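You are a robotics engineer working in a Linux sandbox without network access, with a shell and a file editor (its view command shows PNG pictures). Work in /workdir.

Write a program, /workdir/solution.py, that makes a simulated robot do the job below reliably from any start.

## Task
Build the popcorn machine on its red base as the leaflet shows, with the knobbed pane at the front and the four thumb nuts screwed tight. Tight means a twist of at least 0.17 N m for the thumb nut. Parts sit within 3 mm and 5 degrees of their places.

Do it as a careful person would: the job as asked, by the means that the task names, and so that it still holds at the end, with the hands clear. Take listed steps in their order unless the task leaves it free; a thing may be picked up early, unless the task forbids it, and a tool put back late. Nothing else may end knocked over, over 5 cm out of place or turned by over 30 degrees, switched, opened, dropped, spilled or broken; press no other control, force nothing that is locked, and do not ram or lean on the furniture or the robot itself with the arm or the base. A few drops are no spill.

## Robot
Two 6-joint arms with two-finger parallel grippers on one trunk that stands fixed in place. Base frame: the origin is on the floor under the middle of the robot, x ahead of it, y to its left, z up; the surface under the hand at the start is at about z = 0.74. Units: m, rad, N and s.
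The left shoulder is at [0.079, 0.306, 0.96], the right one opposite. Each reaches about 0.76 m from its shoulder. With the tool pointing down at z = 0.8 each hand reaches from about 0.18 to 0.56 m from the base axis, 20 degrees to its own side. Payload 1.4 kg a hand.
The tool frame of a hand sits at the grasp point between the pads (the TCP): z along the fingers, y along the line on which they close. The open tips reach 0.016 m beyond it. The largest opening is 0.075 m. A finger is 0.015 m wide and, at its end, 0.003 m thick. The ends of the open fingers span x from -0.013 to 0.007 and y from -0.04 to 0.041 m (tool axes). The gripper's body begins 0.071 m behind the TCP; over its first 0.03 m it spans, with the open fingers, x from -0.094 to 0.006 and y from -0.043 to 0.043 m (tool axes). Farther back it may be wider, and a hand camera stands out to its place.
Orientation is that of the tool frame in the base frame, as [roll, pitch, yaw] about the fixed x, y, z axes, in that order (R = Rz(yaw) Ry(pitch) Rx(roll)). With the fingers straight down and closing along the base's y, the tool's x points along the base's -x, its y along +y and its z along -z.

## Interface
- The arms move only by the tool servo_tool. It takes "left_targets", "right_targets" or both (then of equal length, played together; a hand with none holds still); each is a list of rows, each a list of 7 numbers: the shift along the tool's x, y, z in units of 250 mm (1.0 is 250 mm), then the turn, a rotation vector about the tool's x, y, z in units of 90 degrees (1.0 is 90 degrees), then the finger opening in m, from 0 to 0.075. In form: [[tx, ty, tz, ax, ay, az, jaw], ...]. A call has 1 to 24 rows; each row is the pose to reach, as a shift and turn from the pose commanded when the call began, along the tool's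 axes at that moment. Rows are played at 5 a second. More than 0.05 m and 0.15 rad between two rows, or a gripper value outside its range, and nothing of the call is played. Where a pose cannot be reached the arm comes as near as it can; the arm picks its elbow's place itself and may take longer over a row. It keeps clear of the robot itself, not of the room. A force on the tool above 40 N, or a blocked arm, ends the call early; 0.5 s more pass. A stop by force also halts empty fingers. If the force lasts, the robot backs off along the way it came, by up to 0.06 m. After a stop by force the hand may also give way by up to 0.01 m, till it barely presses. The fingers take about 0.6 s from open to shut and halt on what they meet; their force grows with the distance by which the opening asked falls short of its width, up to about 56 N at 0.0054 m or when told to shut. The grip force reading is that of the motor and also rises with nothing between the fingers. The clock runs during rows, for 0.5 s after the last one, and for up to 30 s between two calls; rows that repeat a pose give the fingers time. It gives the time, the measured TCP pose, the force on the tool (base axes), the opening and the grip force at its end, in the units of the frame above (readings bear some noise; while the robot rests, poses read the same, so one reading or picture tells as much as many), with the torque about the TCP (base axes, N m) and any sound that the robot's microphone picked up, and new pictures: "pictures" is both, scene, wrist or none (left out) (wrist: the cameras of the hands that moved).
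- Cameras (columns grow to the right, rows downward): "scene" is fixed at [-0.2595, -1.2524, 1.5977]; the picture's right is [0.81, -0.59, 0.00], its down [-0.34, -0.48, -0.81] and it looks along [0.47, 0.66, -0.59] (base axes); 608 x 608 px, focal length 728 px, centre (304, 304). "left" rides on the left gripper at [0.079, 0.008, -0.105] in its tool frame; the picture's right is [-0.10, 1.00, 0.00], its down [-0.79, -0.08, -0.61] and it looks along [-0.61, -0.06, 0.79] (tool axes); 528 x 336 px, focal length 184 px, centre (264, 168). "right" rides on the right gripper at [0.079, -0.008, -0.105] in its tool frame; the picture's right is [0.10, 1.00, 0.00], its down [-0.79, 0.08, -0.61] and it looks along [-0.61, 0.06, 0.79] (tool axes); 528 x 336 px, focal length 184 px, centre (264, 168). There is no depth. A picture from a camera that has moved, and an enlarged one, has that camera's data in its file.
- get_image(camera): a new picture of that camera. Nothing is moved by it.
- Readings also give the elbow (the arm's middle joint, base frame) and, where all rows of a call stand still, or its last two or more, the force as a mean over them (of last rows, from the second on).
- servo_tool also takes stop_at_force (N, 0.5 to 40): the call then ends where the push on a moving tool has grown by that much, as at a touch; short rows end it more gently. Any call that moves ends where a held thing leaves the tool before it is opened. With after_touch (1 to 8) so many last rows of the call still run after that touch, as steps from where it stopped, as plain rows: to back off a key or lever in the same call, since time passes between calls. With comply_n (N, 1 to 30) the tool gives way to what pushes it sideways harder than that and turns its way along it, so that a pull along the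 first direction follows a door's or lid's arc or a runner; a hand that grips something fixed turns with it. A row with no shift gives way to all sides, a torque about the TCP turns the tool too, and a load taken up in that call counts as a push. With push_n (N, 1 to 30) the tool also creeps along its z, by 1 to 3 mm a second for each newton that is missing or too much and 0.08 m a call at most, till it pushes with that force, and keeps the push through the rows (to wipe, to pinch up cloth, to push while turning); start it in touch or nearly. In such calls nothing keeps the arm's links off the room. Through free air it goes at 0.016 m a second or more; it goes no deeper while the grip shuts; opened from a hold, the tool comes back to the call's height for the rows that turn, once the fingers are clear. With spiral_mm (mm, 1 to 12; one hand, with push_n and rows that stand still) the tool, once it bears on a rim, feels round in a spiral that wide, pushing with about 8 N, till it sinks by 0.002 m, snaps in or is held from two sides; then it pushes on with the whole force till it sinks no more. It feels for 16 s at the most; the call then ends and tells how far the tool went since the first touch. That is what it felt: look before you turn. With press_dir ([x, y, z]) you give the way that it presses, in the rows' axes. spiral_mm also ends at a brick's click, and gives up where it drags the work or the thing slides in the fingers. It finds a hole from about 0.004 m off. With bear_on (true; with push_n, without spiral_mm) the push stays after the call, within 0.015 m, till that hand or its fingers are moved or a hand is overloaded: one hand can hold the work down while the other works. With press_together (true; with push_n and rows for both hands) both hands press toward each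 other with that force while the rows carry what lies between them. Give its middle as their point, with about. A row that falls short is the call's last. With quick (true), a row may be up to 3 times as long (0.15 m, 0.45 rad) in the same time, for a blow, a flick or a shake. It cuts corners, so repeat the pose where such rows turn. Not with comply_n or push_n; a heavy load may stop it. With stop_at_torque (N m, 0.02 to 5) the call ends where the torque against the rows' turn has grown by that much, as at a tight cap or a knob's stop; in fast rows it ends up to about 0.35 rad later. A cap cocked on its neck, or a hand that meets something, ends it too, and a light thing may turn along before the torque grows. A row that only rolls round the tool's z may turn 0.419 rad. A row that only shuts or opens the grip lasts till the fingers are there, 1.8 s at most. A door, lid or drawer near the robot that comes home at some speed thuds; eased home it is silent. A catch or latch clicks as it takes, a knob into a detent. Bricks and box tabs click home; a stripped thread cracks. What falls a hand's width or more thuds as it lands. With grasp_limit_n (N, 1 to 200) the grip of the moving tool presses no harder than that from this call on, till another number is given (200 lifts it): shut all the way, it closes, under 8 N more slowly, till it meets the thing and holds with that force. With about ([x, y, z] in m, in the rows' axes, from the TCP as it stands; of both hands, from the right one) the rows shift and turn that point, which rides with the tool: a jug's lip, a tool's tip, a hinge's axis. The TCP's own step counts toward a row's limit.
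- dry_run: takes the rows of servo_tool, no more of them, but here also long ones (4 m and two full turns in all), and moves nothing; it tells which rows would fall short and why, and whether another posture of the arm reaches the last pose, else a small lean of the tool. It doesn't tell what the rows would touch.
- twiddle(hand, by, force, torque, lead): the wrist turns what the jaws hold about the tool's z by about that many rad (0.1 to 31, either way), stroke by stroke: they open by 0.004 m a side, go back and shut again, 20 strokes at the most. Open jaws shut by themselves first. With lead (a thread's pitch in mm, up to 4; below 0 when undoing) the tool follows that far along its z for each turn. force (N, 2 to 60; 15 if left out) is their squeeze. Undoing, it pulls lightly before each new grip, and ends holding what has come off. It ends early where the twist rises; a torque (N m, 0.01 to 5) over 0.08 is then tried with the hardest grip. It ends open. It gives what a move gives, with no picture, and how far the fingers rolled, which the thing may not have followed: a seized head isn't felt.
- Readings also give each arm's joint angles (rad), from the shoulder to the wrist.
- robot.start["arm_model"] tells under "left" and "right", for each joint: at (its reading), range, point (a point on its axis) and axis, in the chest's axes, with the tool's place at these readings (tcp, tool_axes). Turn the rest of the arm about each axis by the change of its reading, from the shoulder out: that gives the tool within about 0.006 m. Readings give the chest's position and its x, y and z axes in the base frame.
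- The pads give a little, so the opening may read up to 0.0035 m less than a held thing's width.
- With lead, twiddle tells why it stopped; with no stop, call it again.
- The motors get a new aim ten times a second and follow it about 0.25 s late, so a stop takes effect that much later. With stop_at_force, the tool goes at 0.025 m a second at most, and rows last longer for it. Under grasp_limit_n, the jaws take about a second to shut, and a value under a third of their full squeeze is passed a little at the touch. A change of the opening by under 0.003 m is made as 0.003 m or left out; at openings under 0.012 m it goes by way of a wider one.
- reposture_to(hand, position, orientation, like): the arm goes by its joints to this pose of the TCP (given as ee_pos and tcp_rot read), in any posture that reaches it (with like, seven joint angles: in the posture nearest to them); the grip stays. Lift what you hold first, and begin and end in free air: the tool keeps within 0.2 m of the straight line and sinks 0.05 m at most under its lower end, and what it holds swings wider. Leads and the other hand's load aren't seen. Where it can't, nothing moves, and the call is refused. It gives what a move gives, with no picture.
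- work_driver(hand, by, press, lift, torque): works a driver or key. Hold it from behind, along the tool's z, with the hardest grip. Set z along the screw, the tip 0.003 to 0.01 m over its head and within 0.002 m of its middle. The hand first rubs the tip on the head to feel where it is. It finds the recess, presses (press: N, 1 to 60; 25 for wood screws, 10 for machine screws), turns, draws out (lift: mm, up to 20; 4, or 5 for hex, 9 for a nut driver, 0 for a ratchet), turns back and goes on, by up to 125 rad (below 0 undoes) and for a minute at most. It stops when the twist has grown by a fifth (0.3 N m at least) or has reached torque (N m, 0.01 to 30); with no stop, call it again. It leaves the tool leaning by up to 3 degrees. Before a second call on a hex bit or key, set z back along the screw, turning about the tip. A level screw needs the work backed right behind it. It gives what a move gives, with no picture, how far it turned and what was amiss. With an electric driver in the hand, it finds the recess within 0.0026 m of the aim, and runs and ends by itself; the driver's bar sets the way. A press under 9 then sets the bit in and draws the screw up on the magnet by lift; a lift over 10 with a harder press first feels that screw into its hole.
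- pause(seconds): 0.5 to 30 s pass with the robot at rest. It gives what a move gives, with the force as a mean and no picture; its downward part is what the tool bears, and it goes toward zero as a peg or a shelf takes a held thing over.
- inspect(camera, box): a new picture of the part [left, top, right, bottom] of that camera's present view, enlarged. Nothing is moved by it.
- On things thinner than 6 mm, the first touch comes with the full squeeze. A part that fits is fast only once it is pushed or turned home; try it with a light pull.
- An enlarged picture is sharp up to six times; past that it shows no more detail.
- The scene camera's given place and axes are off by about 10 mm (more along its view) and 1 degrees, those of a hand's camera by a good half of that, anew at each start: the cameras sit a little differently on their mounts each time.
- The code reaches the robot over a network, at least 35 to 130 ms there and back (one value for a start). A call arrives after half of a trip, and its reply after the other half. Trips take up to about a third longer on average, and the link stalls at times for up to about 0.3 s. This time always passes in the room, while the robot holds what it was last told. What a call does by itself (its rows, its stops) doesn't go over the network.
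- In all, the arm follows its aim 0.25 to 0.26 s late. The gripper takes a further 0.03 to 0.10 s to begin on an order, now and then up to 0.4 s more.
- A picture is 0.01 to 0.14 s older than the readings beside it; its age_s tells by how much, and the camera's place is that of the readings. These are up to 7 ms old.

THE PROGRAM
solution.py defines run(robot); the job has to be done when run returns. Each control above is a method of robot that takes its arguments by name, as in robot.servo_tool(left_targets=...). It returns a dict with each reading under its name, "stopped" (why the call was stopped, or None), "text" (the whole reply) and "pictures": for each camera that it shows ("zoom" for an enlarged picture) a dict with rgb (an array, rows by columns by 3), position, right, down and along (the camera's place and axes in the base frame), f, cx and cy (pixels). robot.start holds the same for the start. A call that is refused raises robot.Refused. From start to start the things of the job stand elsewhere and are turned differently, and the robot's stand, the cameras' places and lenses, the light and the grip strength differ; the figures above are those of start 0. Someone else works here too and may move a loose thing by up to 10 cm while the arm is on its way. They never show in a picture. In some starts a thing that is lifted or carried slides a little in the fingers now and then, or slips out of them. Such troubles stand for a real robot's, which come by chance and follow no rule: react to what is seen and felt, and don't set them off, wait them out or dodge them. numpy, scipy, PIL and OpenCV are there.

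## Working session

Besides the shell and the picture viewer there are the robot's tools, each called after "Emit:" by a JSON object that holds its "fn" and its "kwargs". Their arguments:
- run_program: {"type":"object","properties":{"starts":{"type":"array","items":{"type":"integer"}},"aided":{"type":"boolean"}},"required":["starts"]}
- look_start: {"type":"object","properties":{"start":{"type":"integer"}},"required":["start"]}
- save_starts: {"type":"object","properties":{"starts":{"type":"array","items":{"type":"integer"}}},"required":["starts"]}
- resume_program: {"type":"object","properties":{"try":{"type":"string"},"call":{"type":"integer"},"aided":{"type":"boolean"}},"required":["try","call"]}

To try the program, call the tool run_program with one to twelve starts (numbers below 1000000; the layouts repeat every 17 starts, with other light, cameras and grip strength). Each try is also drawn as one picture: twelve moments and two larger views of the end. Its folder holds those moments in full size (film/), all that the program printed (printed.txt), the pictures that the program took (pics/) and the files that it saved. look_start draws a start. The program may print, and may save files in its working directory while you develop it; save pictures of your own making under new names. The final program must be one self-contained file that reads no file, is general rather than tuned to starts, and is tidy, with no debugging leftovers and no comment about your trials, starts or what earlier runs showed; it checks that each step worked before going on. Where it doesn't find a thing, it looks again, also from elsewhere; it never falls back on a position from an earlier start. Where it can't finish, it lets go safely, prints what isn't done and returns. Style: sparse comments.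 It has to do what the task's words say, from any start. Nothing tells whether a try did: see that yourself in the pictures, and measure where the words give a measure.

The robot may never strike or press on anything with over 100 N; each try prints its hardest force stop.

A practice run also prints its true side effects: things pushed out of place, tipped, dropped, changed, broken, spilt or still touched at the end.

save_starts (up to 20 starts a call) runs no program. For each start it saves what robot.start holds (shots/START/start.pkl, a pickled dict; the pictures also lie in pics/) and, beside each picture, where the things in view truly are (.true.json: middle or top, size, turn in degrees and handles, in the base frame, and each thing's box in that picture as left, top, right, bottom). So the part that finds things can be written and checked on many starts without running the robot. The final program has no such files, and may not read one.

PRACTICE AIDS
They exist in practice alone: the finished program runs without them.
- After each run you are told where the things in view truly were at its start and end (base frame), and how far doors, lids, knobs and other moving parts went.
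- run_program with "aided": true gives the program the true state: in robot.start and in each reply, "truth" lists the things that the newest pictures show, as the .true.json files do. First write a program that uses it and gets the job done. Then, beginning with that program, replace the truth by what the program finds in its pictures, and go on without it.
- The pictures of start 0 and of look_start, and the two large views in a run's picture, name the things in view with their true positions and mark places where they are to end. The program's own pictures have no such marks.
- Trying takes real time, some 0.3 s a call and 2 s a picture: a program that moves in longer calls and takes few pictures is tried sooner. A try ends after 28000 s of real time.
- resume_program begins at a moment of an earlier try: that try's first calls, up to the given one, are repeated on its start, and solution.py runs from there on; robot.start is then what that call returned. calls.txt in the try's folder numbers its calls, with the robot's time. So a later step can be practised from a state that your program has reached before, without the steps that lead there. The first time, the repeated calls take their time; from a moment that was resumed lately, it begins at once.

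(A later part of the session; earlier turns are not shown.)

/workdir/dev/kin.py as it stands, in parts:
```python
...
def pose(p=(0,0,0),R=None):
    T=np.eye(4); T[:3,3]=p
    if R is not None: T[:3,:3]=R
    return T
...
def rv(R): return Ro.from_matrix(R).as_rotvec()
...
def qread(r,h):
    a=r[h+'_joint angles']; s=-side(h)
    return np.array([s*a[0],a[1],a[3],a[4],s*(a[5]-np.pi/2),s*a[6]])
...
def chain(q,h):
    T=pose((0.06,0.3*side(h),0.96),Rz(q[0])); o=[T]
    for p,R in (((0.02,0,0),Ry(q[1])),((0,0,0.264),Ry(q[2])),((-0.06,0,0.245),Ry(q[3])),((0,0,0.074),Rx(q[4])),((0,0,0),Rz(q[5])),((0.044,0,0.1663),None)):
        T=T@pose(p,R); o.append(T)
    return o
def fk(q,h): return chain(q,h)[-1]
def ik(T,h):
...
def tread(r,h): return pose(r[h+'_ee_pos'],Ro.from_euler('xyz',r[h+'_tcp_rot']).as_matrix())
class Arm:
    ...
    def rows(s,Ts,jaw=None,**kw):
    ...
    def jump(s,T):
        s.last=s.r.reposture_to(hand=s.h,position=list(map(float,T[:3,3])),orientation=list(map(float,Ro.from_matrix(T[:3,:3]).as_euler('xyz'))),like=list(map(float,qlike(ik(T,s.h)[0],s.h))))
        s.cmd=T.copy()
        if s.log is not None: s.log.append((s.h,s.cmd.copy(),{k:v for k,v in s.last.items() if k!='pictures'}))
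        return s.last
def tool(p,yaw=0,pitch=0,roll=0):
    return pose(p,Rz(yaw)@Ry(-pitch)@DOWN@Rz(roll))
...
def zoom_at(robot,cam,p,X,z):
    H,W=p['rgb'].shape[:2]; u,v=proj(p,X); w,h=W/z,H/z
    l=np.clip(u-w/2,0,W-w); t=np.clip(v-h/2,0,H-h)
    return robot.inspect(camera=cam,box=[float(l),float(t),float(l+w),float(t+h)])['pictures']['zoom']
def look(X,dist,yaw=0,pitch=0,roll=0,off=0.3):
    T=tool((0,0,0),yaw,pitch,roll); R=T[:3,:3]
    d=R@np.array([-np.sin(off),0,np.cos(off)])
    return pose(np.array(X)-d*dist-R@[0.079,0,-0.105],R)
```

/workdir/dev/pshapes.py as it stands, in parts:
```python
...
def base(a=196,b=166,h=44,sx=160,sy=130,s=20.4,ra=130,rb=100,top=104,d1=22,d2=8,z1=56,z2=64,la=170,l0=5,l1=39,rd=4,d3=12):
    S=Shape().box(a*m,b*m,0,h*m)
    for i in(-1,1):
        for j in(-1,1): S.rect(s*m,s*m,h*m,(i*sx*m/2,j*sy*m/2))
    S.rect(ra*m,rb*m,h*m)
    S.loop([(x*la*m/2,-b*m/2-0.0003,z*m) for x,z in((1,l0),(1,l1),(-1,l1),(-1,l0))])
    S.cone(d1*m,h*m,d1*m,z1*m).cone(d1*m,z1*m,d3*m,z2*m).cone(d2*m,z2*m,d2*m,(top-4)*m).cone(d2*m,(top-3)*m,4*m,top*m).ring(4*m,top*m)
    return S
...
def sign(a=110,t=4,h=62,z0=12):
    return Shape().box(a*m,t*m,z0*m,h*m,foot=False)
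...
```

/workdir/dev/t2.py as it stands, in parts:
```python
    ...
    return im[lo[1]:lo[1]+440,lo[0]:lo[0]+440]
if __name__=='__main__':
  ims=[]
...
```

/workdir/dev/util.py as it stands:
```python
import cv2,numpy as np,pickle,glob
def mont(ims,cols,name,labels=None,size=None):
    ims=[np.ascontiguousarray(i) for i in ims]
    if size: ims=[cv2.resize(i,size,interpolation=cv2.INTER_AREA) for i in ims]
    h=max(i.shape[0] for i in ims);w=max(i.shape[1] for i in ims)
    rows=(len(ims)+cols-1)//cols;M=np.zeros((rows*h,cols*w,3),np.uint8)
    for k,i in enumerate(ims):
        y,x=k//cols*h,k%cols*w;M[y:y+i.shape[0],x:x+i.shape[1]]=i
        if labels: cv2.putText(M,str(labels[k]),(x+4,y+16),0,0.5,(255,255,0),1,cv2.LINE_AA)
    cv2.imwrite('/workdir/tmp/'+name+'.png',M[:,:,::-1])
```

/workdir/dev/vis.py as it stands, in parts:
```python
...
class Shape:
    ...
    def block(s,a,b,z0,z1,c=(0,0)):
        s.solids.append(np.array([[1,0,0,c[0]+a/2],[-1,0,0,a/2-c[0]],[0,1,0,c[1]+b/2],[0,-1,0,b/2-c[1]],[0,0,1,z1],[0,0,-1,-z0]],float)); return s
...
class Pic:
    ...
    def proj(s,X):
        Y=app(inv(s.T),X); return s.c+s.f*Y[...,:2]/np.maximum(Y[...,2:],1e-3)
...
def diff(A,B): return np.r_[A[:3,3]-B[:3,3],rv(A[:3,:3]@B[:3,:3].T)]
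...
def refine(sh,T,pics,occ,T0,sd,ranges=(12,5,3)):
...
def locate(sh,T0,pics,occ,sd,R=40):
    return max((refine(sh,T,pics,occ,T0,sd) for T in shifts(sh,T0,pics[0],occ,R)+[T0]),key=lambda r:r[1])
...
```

View /workdir/tmp/a.png

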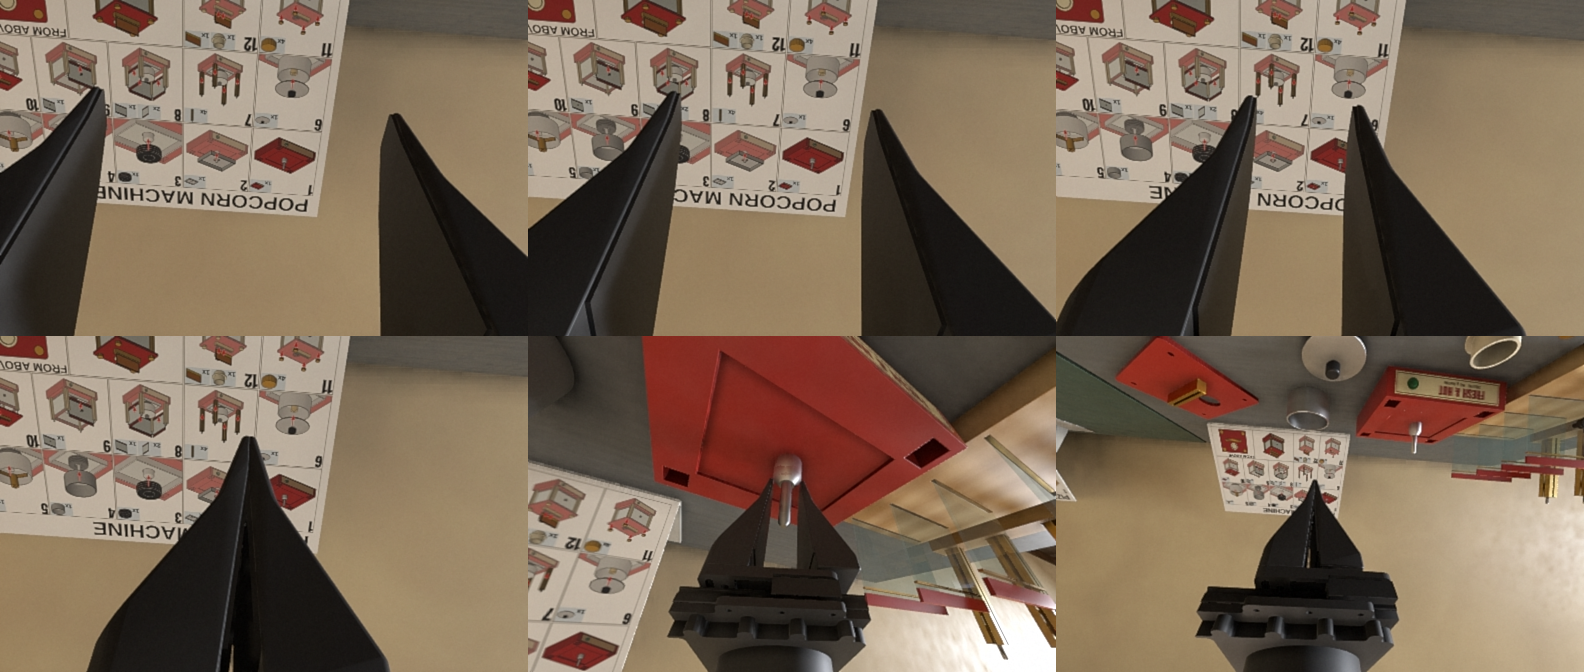

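```bash
cd /workdir; cat >> dev/kin.py <<'EOF'
def jacobian(q,h):
    c=chain(q,h); A=np.array([c[j][:3,a] for j,a in enumerate([2,1,1,1,0,2])])
    return np.vstack([np.cross(A,c[-1][:3,3]-np.array([t[:3,3] for t in c[:6]])).T,A.T])
EOF
cat > solution.py <<'EOF'
import sys; sys.path.insert(0,'/workdir/dev')
from kin import *
import pickle,cv2
def run(robot):
    log=[]
    L,R=Arm(robot,'left',log),Arm(robot,'right',log)
    T=tool((0.42,-0.33,0.95),0,0.5); R.jump(T); q0=ik(T,'right')[0]
    seq=[40,40,30,20,10,0,-10,-14,-16,-18,-19,-20,-21,-22,-23,-30,-40,-40,-20,0,10,14,16,18,19,20,21,22,23,30,40]
    for s in seq:
        R.rows([fk(q0+s*1e-3*np.array([1,1,-1,1,1,1]),'right')])
    for k in range(3):
        R.rows([R.cmd]*10)
    for amp in (30,-30):
        R.rows([fk(q0+amp*1e-3*(-1)**k*(1-k/12)*np.array([.4,1,-1,1,.7,.6]),'right') for k in range(13)])
    for n in (1,4,16):
      for s in(-1,1):
        R.rows([fk(q0+s*(-40+80*(k+1)/n)*1e-3*np.array([1,1,-1,1,1,1])*(0.5 if n==1 else 1),'right') for k in range(n)])
    pickle.dump((q0,log),open('log.pkl','wb'))
EOF
```

```text
(no output)
```

Emit:
{"fn": "run_program", "kwargs": {"starts": [3]}}

```text
start 3: the program ran to its end; ended at 51 s after 43 calls; force stops 0; side effects: none; picture: runs/007_start3/film.png
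truly, at the start (base frame, m): popcorn machine base middle [0.391, -0.186, 0.792], turned -86.0 degrees; steel pan middle [0.285, -0.609, 0.75], turned -4.0 degrees; heater ring middle [0.268, -0.445, 0.751], turned -123.0 degrees; popping pot middle [0.573, -0.282, 0.764], turned -110.0 degrees; brass stirrer middle [0.234, -0.349, 0.757], turned 13.0 degrees; popping pot lid middle [0.375, -0.355, 0.755], turned -90.0 degrees; corner post middle [0.34, 0.205, 0.833], turned -90.0 degrees; corner post middle [0.4, 0.205, 0.833], turned -90.0 degrees; corner post middle [0.46, 0.205, 0.833], turned -90.0 degrees; corner post middle [0.52, 0.205, 0.833], turned -90.0 degrees; wide pane middle [0.53, 0.05, 0.809], turned -90.0 degrees; narrow pane middle [0.48, 0.05, 0.809], turned -90.0 degrees; narrow pane middle [0.43, 0.05, 0.809], turned -90.0 degrees; serving pane middle [0.374, 0.05, 0.809], turned -90.0 degrees; machine roof middle [0.502, -0.547, 0.754], turned 65.0 degrees; popcorn sign middle [0.33, 0.05, 0.784], turned -90.0 degrees
truly, at the end (base frame, m): popcorn machine base middle [0.391, -0.186, 0.792], turned -86.0 degrees; steel pan middle [0.285, -0.609, 0.75], turned -4.0 degrees; heater ring middle [0.268, -0.445, 0.751], turned -123.0 degrees; popping pot middle [0.573, -0.282, 0.764], turned -110.0 degrees; brass stirrer middle [0.234, -0.349, 0.757], turned 13.0 degrees; popping pot lid middle [0.375, -0.355, 0.755], turned -90.0 degrees; corner post middle [0.34, 0.205, 0.833], turned -90.0 degrees; corner post middle [0.4, 0.205, 0.833], turned -90.0 degrees; corner post middle [0.46, 0.205, 0.833], turned -90.0 degrees; corner post middle [0.52, 0.205, 0.833], turned -90.0 degrees; wide pane middle [0.53, 0.05, 0.809], turned -90.0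 degrees; narrow pane middle [0.48, 0.05, 0.809], turned -90.0 degrees; narrow pane middle [0.43, 0.05, 0.809], turned -90.0 degrees; serving pane middle [0.374, 0.05, 0.809], turned -90.0 degrees; machine roof middle [0.502, -0.547, 0.754], turned 65.0 degrees; popcorn sign middle [0.33, 0.05, 0.784], turned -90.0 degrees
```

```bash
cd /workdir/dev; python3 -c "
from kin import *
import pickle
np.set_printoptions(precision=1,suppress=True,linewidth=170,formatter={'float':lambda x:'%5.1f'%x})
q0,log=pickle.load(open('../runs/007_start3/log.pkl','rb'))
for h,c,r in log:
  q=ik(tread(r,h),h)[0];qc=ik(c,h)[0]
  print('%4.0f'%((qc-q0)[0]*1000),(q-q0)*1000,(qc-q)*1000)
for f in ['005_start6','005_start8','006_start6']:
  log=pickle.load(open('../runs/%s/pics.pkl'%f,'rb'))[-1]
  E=[];Tq=[]
  for h,c,r in log:
    if h!='right': continue
    q=ik(tread(r,h),h)[0];E.append(ik(c,h)[0]-q);Tq.append(-jacobian(q,h).T@np.r_[r[h+'_ft_force'],r[h+'_ft_torque']])
  E=np.array(E);Tq=np.array(Tq)
  print(f,[np.polyfit(E[:,j],Tq[:,j],1) for j in range(6)],(Tq.std(0)*10))
"
```

```text
   0 [  2.9  12.4  -7.2   2.2   7.7   9.8] [ -2.9 -12.4   7.2  -2.2  -7.7  -9.8]
  40 [ 32.8  22.8 -21.5  28.9  31.7  29.3] [  7.2  17.2 -18.5  11.1   8.3  10.7]
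  40 [ 33.1  23.1 -22.2  29.3  31.8  29.6] [  6.9  16.9 -17.8  10.7   8.2  10.4]
  30 [ 29.5  24.9 -25.6  29.9  30.1  28.2] [  0.5   5.1  -4.4   0.1  -0.1   1.8]
  20 [ 25.9  23.5 -20.4  20.2  27.0  27.0] [ -5.9  -3.5   0.4  -0.2  -7.0  -7.0]
  10 [ 15.5  22.2 -17.0  18.4  20.4  14.1] [ -5.5 -12.2   7.0  -8.4 -10.4  -4.1]
  -0 [  4.1   9.2  -3.6   7.0   6.3   2.5] [ -4.1  -9.2   3.6  -7.0  -6.3  -2.5]
 -10 [ -6.4  -3.7   5.9   2.1  -3.0  -7.2] [ -3.6  -6.3   4.1 -12.1  -7.0  -2.8]
 -14 [ -7.0  -3.7   5.1   2.9  -3.3  -7.7] [ -7.0 -10.3   8.9 -16.9 -10.7  -6.3]
 -16 [-11.9  -8.2  10.9  -8.1  -7.1  -8.8] [ -4.1  -7.8   5.1  -7.9  -8.9  -7.2]
 -18 [-15.7  -7.1  10.5  -8.3 -11.9 -14.1] [ -2.3 -10.9   7.5  -9.7  -6.1  -3.9]
 -19 [-16.9  -8.6  12.6 -10.9 -13.2 -15.9] [ -2.1 -10.4   6.4  -8.1  -5.8  -3.1]
 -20 [-16.6  -9.0  13.1 -10.9 -13.1 -15.6] [ -3.4 -11.0   6.9  -9.1  -6.9  -4.4]
 -21 [-16.6  -9.0  13.1 -10.9 -13.1 -15.6] [ -4.4 -12.0   7.9 -10.1  -7.9  -5.4]
 -22 [-16.9  -8.5  11.9  -8.2 -13.0 -16.0] [ -5.1 -13.5  10.1 -13.8  -9.0  -6.0]
 -23 [-17.4 -10.2  13.2  -9.7 -13.4 -16.3] [ -5.6 -12.8   9.8 -13.3  -9.6  -6.7]
 -30 [-25.3 -19.5  23.1 -19.5 -22.3 -24.4] [ -4.7 -10.5   6.9 -10.5  -7.7  -5.6]
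 -40 [-35.6 -26.9  30.3 -29.0 -33.6 -34.5] [ -4.4 -13.1   9.7 -11.0  -6.4  -5.5]
 -40 [-35.6 -26.9  30.6 -29.4 -33.6 -34.5] [ -4.4 -13.1   9.4 -10.6  -6.4  -5.5]
 -20 [-26.0 -26.8  31.4 -26.5 -22.8 -29.0] [  6.0   6.8 -11.4   6.5   2.8   9.0]
  -0 [ -5.5  -5.3   5.6  -3.5  -8.3  -7.9] [  5.5   5.3  -5.6   3.5   8.3   7.9]
  10 [  3.9  -2.1   4.1  -2.9  -2.0   3.1] [  6.1  12.1 -14.1  12.9  12.0   6.9]
  14 [ 11.2   4.9  -2.7   5.0  11.2   9.0] [  2.8   9.1 -11.3   9.0   2.8   5.0]
  16 [ 12.1   5.1  -3.3   5.4  11.7   9.8] [  3.9  10.9 -12.7  10.6   4.3   6.2]
  18 [ 12.5   5.4  -3.7   5.4  11.8  10.1] [  5.5  12.6 -14.3  12.6   6.2   7.9]
  19 [ 12.5   5.4  -3.7   5.4  11.8  10.1] [  6.5  13.6 -15.3  13.6   7.2   8.9]
  20 [ 12.5   5.4  -4.0   5.8  11.8  10.1] [  7.5  14.6 -16.0  14.2   8.2   9.9]
  21 [ 15.2  13.0  -5.8   6.8  15.5  16.0] [  5.8   8.0 -15.2  14.2   5.5   5.0]
  22 [ 15.2  12.9  -6.1   7.2  15.5  16.0] [  6.8   9.1 -15.9  14.8   6.5   6.0]
  23 [ 13.6  14.6  -7.0   8.5  12.9  14.5] [  9.4   8.4 -16.0  14.5  10.1   8.5]
  30 [ 21.4  22.7 -14.9  17.9  21.5  23.8] [  8.6   7.3 -15.1  12.1   8.5   6.2]
  40 [ 35.4  35.8 -31.6  29.8  36.9  35.1] [  4.6   4.2  -8.4  10.2   3.1   4.9]
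  40 [ 35.7  36.4 -32.7  30.3  37.0  35.4] [  4.3   3.6  -7.3   9.7   3.0   4.6]
  40 [ 36.0  36.7 -33.5  30.7  37.2  35.7] [  4.0   3.3  -6.5   9.3   2.8   4.3]
  40 [ 36.4  37.0 -34.5  31.5  37.3  36.0] [  3.6   3.0  -5.5   8.5   2.7   4.0]
  -0 [  2.6   1.3   1.4   1.1   2.4   2.6] [ -2.6  -1.3  -1.4  -1.1  -2.4  -2.6]
  -0 [  1.2   3.2   0.3  -2.4  -0.7  -2.2] [ -1.2  -3.2  -0.3   2.4   0.7   2.2]
 -20 [-12.7  -8.4  12.3 -13.8 -11.9  -9.2] [ -7.3 -11.6   7.7  -6.2  -8.1 -10.8]
  20 [ 14.2   7.0  -2.4   7.1  18.0  15.2] [  5.8  13.0 -17.6  12.9   2.0   4.8]
 -40 [-33.3 -25.7  29.5 -29.5 -32.4 -32.4] [ -6.7 -14.3  10.5 -10.5  -7.6  -7.6]
  40 [ 36.1  28.6 -26.4  29.8  33.9  29.4] [  3.9  11.4 -13.6  10.2   6.1  10.6]
 -40 [-34.1 -27.2  27.7 -22.4 -30.9 -34.3] [ -5.9 -12.8  12.3 -17.6  -9.1  -5.7]
  40 [ 33.8  30.4 -27.4  31.2  31.3  31.9] [  6.2   9.6 -12.6   8.8   8.7   8.1]
005_start6 [array([ 39.5,  -0.1]), array([-61.2,  -0.5]), array([141.9,  -0.2]), array([-127.2,  -0.3]), array([ -5.9,   0.0]), array([  6.9,  -0.0])] [  2.8   9.5  22.2  15.3   1.1   0.9]
005_start8 [array([ 50.2,  -0.0]), array([-54.2,  -0.2]), array([148.1,  -0.4]), array([-100.8,  -0.3]), array([-13.9,   0.0]), array([  5.7,  -0.0])] [  2.9   7.1  19.9  12.8   1.4   1.0]
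006_start6 [array([ 40.0,   0.1]), array([ 68.4,  -0.2]), array([137.6,  -0.6]), array([ 13.2,  -0.4]), array([ -0.2,   0.0]), array([ 10.6,   0.0])] [  3.0  22.4  21.8  13.3   1.4   0.7]
```

```bash
cd /workdir/dev; python3 -c "
from kin import *
import pickle
np.set_printoptions(precision=1,suppress=True,linewidth=170,formatter={'float':lambda x:'%5.1f'%x})
q0,log=pickle.load(open('../runs/007_start3/log.pkl','rb'))
t=0
for h,c,r in log[5:34]:
  q=ik(tread(r,h),h)[0];qc=ik(c,h)[0]
  print('%4.0f %.1f'%((qc-q0)[0]*1000,r['time']-t),(qread(r,h)-q0)*1000,(tread(r,h)[:3,3]-c[:3,3])*1000,-jacobian(q,h).T@np.r_[r[h+'_ft_force'],r[h+'_ft_torque']]*10);t=r['time']
"
```

```text
  10 4.9 [ 14.8  22.9 -18.0  18.7  20.1  14.4] [ -0.2   0.4  -2.5] [ -1.6   4.1  15.0  10.5   0.3  -0.5]
  -0 0.7 [  4.8   8.9  -4.0   7.7   6.1   3.4] [ -0.7   0.6  -2.5] [  0.7   5.1  20.9  14.6  -0.4  -0.4]
 -10 0.8 [ -5.2  -3.1   5.0   2.7  -3.9  -6.6] [ -1.7   0.4  -1.8] [ -0.9   7.5  19.5  12.1   0.1  -0.3]
 -14 0.8 [ -7.2  -3.1   5.0   2.7  -3.9  -8.6] [ -1.5   1.2  -1.9] [ -2.4   0.5   6.9   5.4   1.4  -0.8]
 -16 0.7 [-12.2  -9.1  12.0  -9.3  -8.9 -10.6] [ -0.5   0.4  -1.6] [ -4.8   5.3  17.7  11.7   2.0  -0.7]
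 -18 0.9 [-14.2  -7.1  12.0  -9.3 -10.9 -13.6] [ -0.3   0.0  -2.0] [ -6.1  -0.5   0.8   0.9   2.6  -1.9]
 -19 0.8 [-16.2  -9.1  12.0  -9.3 -12.9 -15.6] [ -0.3  -0.0  -2.1] [ -0.5   2.9  10.4   7.1  -0.1  -0.2]
 -20 0.7 [-16.2  -9.1  12.0  -9.3 -12.9 -15.6] [ -0.3   0.3  -2.2] [ -2.2   2.5   9.8   6.6   0.5  -0.5]
 -21 0.8 [-16.2  -9.1  12.0  -9.3 -12.9 -15.6] [ -0.3   0.5  -2.3] [ -2.5   6.3  13.7   7.5   0.8  -0.3]
 -22 0.8 [-16.2  -9.1  14.0  -9.3 -12.9 -16.6] [ -0.5   0.7  -2.4] [ -1.4   4.5  15.0   9.8   0.5  -0.6]
 -23 0.8 [-16.2 -10.1  14.0  -9.3 -12.9 -15.6] [ -0.5   0.8  -2.2] [  0.7   0.8   8.7   7.0  -0.5  -0.4]
 -30 0.7 [-25.2 -19.1  22.0 -19.3 -21.9 -23.6] [ -0.6   0.7  -2.2] [ -2.2   3.5   9.5   6.3   0.7  -0.8]
 -40 0.8 [-35.2 -28.1  31.0 -28.3 -33.9 -34.6] [  0.1   0.7  -2.2] [ -4.7   3.9  18.4  13.3   1.9  -1.2]
 -40 0.8 [-35.2 -26.1  31.0 -30.3 -33.9 -34.6] [  0.1   0.7  -2.3] [ -0.7   3.6  15.0  10.2   0.7  -0.7]
 -20 0.8 [-25.2 -26.1  31.0 -25.3 -21.9 -27.6] [ -1.7  -1.9  -0.9] [  3.5  -6.1 -12.7  -7.2  -1.2   0.7]
  -0 0.7 [ -5.2  -5.1   7.0  -6.3  -7.9  -6.6] [ -0.7  -0.9   0.3] [  6.9  -5.1 -17.3 -11.3  -3.2   1.4]
  10 0.8 [  4.8  -3.1   5.0  -4.3  -0.9   5.4] [ -0.8  -0.5   0.6] [  1.9  -3.2  -6.0  -3.3  -0.8   1.4]
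  14 0.8 [  9.8   4.9  -4.0   4.7  12.1   9.4] [ -0.9  -0.7   0.1] [  2.5 -12.5 -32.2 -19.8  -1.0   1.1]
  16 0.8 [ 11.8   4.9  -4.0   4.7  12.1  10.4] [ -0.9  -0.9   0.4] [  3.7  -3.1  -9.8  -6.2  -1.4   0.8]
  18 0.8 [ 11.8   4.9  -4.0   4.7  12.1  10.4] [ -0.9  -1.2   0.6] [ -0.4  -2.1 -11.4  -8.4   0.3   0.5]
  19 0.7 [ 11.8   4.9  -4.0   4.7  12.1  10.4] [ -1.0  -1.5   0.7] [  3.2  -5.2 -12.6  -7.2  -1.5   0.8]
  20 0.8 [ 11.8   4.9  -4.0   4.7  12.1  10.4] [ -1.0  -1.7   0.9] [  2.1  -5.9 -16.0 -10.1  -1.0   0.9]
  21 0.8 [ 14.8  11.9  -6.0   6.7  15.1  16.4] [ -0.9  -1.4  -1.1] [  3.2  -7.4 -17.3 -10.2  -1.5   1.0]
  22 0.8 [ 14.8  11.9  -6.0   6.7  15.1  16.4] [ -0.9  -1.6  -0.9] [  5.1  -3.2 -15.3 -11.1  -2.2   1.2]
  23 1.0 [ 13.8  13.9  -7.0   7.7  13.1  14.4] [ -1.0  -2.0  -1.2] [ -2.5 -11.1 -27.2 -16.3   1.0  -0.5]
  30 0.9 [ 21.8  22.9 -14.0  16.7  22.1  23.4] [ -1.3  -1.9  -1.5] [  4.1  -2.3  -1.9   0.1  -1.3   0.4]
  40 0.8 [ 35.8  36.9 -32.0  30.7  38.1  35.4] [  0.1  -1.4  -0.5] [  2.5  -1.7  -4.0  -1.9  -1.0   1.2]
  40 2.5 [ 35.8  36.9 -34.0  30.7  36.1  35.4] [  0.3  -1.3  -0.4] [  1.8  -2.7  -9.4  -6.1  -0.6   1.1]
  40 2.6 [ 35.8  36.9 -34.0  30.7  36.1  35.4] [  0.4  -1.2  -0.3] [ -0.1  -4.1 -13.3  -8.8   0.2   0.3]
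```

```bash
cd /workdir; cat > solution.py <<'EOF'
import sys; sys.path.insert(0,'/workdir/dev')
from kin import *
import pickle,cv2
def run(robot):
    log=[];rng=np.random.default_rng(0);res=[];shots=[]
    L,R=Arm(robot,'left',log),Arm(robot,'right',log);h='right'
    B=np.array([0.391,-0.186,0.79])
    T=look(B,0.24,0.33,0.45); R.jump(T)
    p=robot.get_image(camera=h)['pictures'][h]
    FR=np.array([4.5,10,10,9,6,5.5])*1e-3
    def q(): return ik(R.T(),h)[0]
    for meth in 'ABCD':
      for trial in range(6):
        G=pose(T[:3,3]+rng.uniform(-.004,.004,3),T[:3,:3]);qg=ik(G,h)[0];es=[]
        qc=qg.copy();bias=np.zeros(6)
        for it in range(7):
            e=qg-q()
            if meth=='A':
                qc=qg if it==0 else qc+e*0.8
                R.rows([fk(qc,h)])
            elif meth=='B':
                cur=ik(R.cmd,h)[0]
                big=np.abs(e)>0.001
                same=(cur-q())*np.sign(e)>FR*0.8
                qc=np.where(big,np.where(same,cur+e,qg+FR*np.sign(e)),cur)
                R.rows([fk(qc,h)])
            else:
                if it: bias+=e*0.6
                n=8 if meth=='C' else 14
                R.rows([fk(qg+bias+FR*2.2*np.array([1,1,-1,1,1,1])*(-1)**k*(1-k/n*0.8),h) for k in range(n)]+[fk(qg+bias,h)])
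            es.append(np.r_[(R.T()[:3,3]-G[:3,3])*1000,rv(R.T()[:3,:3]@G[:3,:3].T)*1000])
            if meth in'AC' and trial<3: shots.append((R.last,R.cmd.copy(),zoom_at(robot,h,p,B,1.6)))
        res.append((meth,np.array(es)))
    pickle.dump((res,shots),open('log.pkl','wb'))
EOF
```

```text
(no output)
```

Emit:
{"fn": "run_program", "kwargs": {"starts": [3]}}

```text
start 3: the program ran to its end; ended at 320 s after 212 calls; force stops 0; side effects: none; picture: runs/008_start3/film.png
truly, at the start (base frame, m): popcorn machine base middle [0.391, -0.186, 0.792], turned -86.0 degrees; steel pan middle [0.285, -0.609, 0.75], turned -4.0 degrees; heater ring middle [0.268, -0.445, 0.751], turned -123.0 degrees; popping pot middle [0.573, -0.282, 0.764], turned -110.0 degrees; brass stirrer middle [0.234, -0.349, 0.757], turned 13.0 degrees; popping pot lid middle [0.375, -0.355, 0.755], turned -90.0 degrees; corner post middle [0.34, 0.205, 0.833], turned -90.0 degrees; corner post middle [0.4, 0.205, 0.833], turned -90.0 degrees; corner post middle [0.46, 0.205, 0.833], turned -90.0 degrees; corner post middle [0.52, 0.205, 0.833], turned -90.0 degrees; wide pane middle [0.53, 0.05, 0.809], turned -90.0 degrees; narrow pane middle [0.48, 0.05, 0.809], turned -90.0 degrees; narrow pane middle [0.43, 0.05, 0.809], turned -90.0 degrees; serving pane middle [0.374, 0.05, 0.809], turned -90.0 degrees; machine roof middle [0.502, -0.547, 0.754], turned 65.0 degrees; popcorn sign middle [0.33, 0.05, 0.784], turned -90.0 degrees
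truly, at the end (base frame, m): popcorn machine base middle [0.391, -0.186, 0.792], turned -86.0 degrees; steel pan middle [0.285, -0.609, 0.75], turned -4.0 degrees; heater ring middle [0.268, -0.445, 0.751], turned -123.0 degrees; popping pot middle [0.573, -0.282, 0.764], turned -110.0 degrees; brass stirrer middle [0.234, -0.349, 0.757], turned 13.0 degrees; popping pot lid middle [0.375, -0.355, 0.755], turned -90.0 degrees; corner post middle [0.34, 0.205, 0.833], turned -90.0 degrees; corner post middle [0.4, 0.205, 0.833], turned -90.0 degrees; corner post middle [0.46, 0.205, 0.833], turned -90.0 degrees; corner post middle [0.52, 0.205, 0.833], turned -90.0 degrees; wide pane middle [0.53, 0.05, 0.809], turned -90.0 degrees; narrow pane middle [0.48, 0.05, 0.809], turned -90.0 degrees; narrow pane middle [0.43, 0.05, 0.809], turned -90.0 degrees; serving pane middle [0.374, 0.05, 0.809], turned -90.0 degrees; machine roof middle [0.502, -0.547, 0.754], turned 65.0 degrees; popcorn sign middle [0.33, 0.05, 0.784], turned -90.0 degrees
```

```bash
cd /workdir/dev; cat > t4.py <<'EOF'
from pshapes import *
import pickle
np.set_printoptions(precision=2,suppress=True,linewidth=170,formatter={'float':lambda x:'%5.2f'%x})
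res,shots=pickle.load(open('../runs/008_start3/log.pkl','rb'))
for me in 'ABCD':
    E=np.array([e for k,e in res if k==me]);print(me,'xy rms by iteration',np.sqrt((E[:,:,:2]**2).sum(2).mean(0)),'z',np.sqrt((E[:,:,2]**2).mean(0)),'rot',np.sqrt((E[:,:,3:]**2).sum(2).mean(0)))
sh=base(h=49,l0=9,l1=44,z1=62,z2=70);T=pose((0.391+.003,-0.186,0.74),Rz(np.radians(-86)));sd=[.02]*3+[.05]*3
T,sc,H=locate(sh,T,[Pic(shots[0][2])],(),sd,60);O=[]
for r,c,p in shots:
    T1,sc,H=refine(sh,T,[Pic(p)],(),T,sd,(8,4,3))
    Th=tread(r,'right');O.append(np.r_[diff(T@inv(T1)@Th,Th)*1000,sc,(Th[:3,3]-tread(shots[0][0],'right')[:3,3])*1000])
O=np.array(O);O[:,:6]-=O[:,:6].mean(0);print(O[::2]);print(O[:,:6].std(0))
EOF
python3 t4.py
```

```text
A xy rms by iteration [ 2.40  2.18  1.16  1.14  0.88  0.83  0.92] z [ 3.12  2.07  1.16  1.26  0.81  0.76  0.51] rot [ 9.27 10.90  5.46  4.53  4.55  3.84  4.53]
B xy rms by iteration [ 1.73  1.30  1.26  0.84  1.06  1.17  1.30] z [ 1.01  0.86  0.89  0.88  1.00  1.00  0.77] rot [ 6.36  6.03  5.36  5.22  4.96  5.81  7.32]
C xy rms by iteration [ 1.38  0.63  0.74  0.97  0.87  1.21  1.31] z [ 0.98  0.49  0.53  0.55  0.27  0.69  0.60] rot [ 4.45  3.69  4.21  3.59  3.88  3.73  4.17]
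D xy rms by iteration [ 1.27  1.00  0.99  1.08  0.70  0.81  0.52] z [ 1.09  0.38  0.46  0.68  0.53  0.48  0.49] rot [ 5.55  3.54  3.85  4.32  3.25  2.94  3.60]
[[-0.04  0.46 -0.01  0.23  0.27 -0.62  0.85  0.00  0.00  0.00]
 [ 0.05  0.58 -0.06  0.00 -0.16  0.03  0.85  0.30 -0.30 -2.20]
 [ 0.04  0.55 -0.20 -0.38  0.19 -0.20  0.85 -0.10 -0.80 -2.30]
 [-0.23  0.25 -0.13 -0.23 -0.23 -0.65  0.84 -0.80 -0.70 -1.10]
 [ 0.02 -0.79 -0.39  0.01  0.26 -1.75  0.84 -5.80  3.90  5.40]
 [ 0.32 -0.67 -0.10 -0.22  0.54 -1.58  0.84 -3.90  5.00  8.20]
 [ 0.47 -0.83 -0.33 -0.61 -0.66 -1.79  0.85 -5.70  4.80  5.80]
 [-0.41  0.75  0.26 -1.18 -1.16  1.62  0.85 -4.40  3.40  4.40]
 [-0.74  0.18  0.16 -0.65  1.94  2.22  0.84  0.60  3.60  2.60]
 [-0.08 -0.22  0.21  1.09  0.79  0.73  0.84  1.20  4.00  2.90]
 [ 0.16 -0.49 -0.15  0.80  0.98 -0.10  0.84  1.00  4.40  3.60]
 [-0.09 -0.12  0.13 -1.17  0.16  0.89  0.84 -0.80  4.30  6.30]
 [-0.04  0.48  0.37 -0.13 -0.35  1.94  0.84 -0.10  4.80  6.20]
 [ 0.13 -0.04  0.14 -1.31 -0.24 -0.18  0.84 -2.50  5.20  6.00]
 [-0.01  0.47 -0.17  0.64 -0.58  1.38  0.84 -2.50  1.70  0.60]
 [ 0.09  0.18  0.17  1.28 -0.56  1.42  0.85 -2.50  2.20  0.80]
 [ 0.29 -0.39 -0.07 -1.28 -0.36 -1.79  0.84 -2.80  1.60  1.30]
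 [ 0.07 -0.51 -0.11  0.43 -0.74 -1.66  0.84 -4.20  2.40  0.40]
 [-0.30  0.69  0.08  0.98 -0.37  2.42  0.85  0.00  0.50  1.20]
 [-0.11  0.39 -0.10  0.14 -0.14  1.02  0.84 -0.40 -0.40  1.90]
 [-0.27  0.62 -0.09  0.33 -0.00  1.77  0.84 -1.40  0.00  1.60]]
[ 0.24  0.50  0.18  0.78  0.54  1.33]
```

```bash
cd /workdir
cd dev; cat > t5.py <<'EOF'
from pshapes import *
from util import *
def topface(h=0):
    S=Shape().block(.196,.166,-.04,0).rect(.196,.166,0).rect(.13,.1003,0)
    for i in(-1,1):
        for j in(-1,1): S.rect(.0204,.0204,0,(i*.08,j*.065))
    return S
def rect(p,O,U,V,ur,vr,s,step=5):
    u,v=np.meshgrid(np.arange(ur[0],ur[1],1/s),np.arange(vr[1],vr[0],-1/s))
    uv=p.proj(O+u[...,None]*U*1e-3+v[...,None]*V*1e-3).astype(np.float32)
    im=cv2.remap(p.rgb,uv[...,0],uv[...,1],cv2.INTER_CUBIC)
    for k in range(int(np.ceil(vr[0]/step))*step,int(vr[1]),step):
        y=int(round((vr[1]-k)*s));im[y:y+1,::6]=(0,255,255);cv2.putText(im,str(k),(0,y),0,0.35,(0,255,255))
    for k in range(int(np.ceil(ur[0]/step))*step,int(ur[1]),step):
        x=int(round((k-ur[0])*s));im[::6,x]=(0,255,255)
        if k%10==0: cv2.putText(im,str(k),(x,10),0,0.35,(0,255,255))
    return im
def side_view(p,c,ur,vr,s):
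    d=c-p.T[:3,3];d[2]=0;d/=np.linalg.norm(d)
    return rect(p,c,np.array([d[1],-d[0],0]),np.array([0,0,1.]),ur,vr,s)
if __name__=='__main__':
    p,t=pickle.load(open('../runs/004_start0/pics.pkl','rb'))
    b=t[0];T=pose((*b['centre'][:2],.79),Rz(np.radians(b['yaw'])))@pose((0,.003,0))
    pics=[Pic(p[k]) for k in p if k!='scene' ]
    sd=[.02]*3+[.015]*3
    T1,sc,H=locate(topface(),T,pics[:1],(),sd,150)
    T1,sc,H=refine(topface(),T1,[pics[i] for i in(0,3,5)],(),T,sd,(20,12,5,3));print(sc)
    for q in pics: q.T=inv(T1)@q.T
    X,Y,Z=np.eye(3)
    ims=[rect(pics[5],X*.098,Y,Z,(-95,-35),(-55,5),7),rect(pics[2],-Y*.083,X,Z,(40,100),(-55,5),7),side_view(pics[0],np.zeros(3),(-30,30),(-5,60),7),
      rect(pics[0],Y*.05,X,Z,(-60,0),(-30,30),7)]
    out,t,log=pickle.load(open('../runs/005_start6/pics.pkl','rb'))
    for f,i,kw,vr in((pot,18,dict(i=82),(0,60)),(lid,21,dict(k=21.6),(-10,50))):
        b=[x for x in t if x['name']==out[i]['name']][0];T=pose((*b['centre'][:2],.745));q=Pic(out[i]['pics'][2])
        T1,sc,H=locate(f(**kw),T,[q],(),[.02]*3+[.01]*3,50);print(sc,T1[:3,3]);ims.append(side_view(q,T1[:3,3],(-50,50),vr,4.2))
    o,log=pickle.load(open('../runs/006_start6/pics.pkl','rb'))
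    q=Pic(o['up']);Th=tread(log[-7][2],'right')
    p,t=pickle.load(open('../runs/004_start12/pics.pkl','rb'))
    ims+=[p['t_2_1']['rgb'][150:600,:420],p['t_1_0']['rgb'][100:550,100:520]]
    mont(ims,4,'a')
    mont([np.clip((o[k][0]['rgb'][130:,90:440]/255.)**0.5*255,0,255).astype(np.uint8) for k in('jaw0.075','jaw0.025')],2,'b',size=(875,515))
EOF
python3 t5.py
```

```text
0.8051282478921243
0.675010115125192 [ 0.5518 -0.3214  0.7336]
0.7207481950746907 [ 0.4306 -0.2853  0.7345]
```

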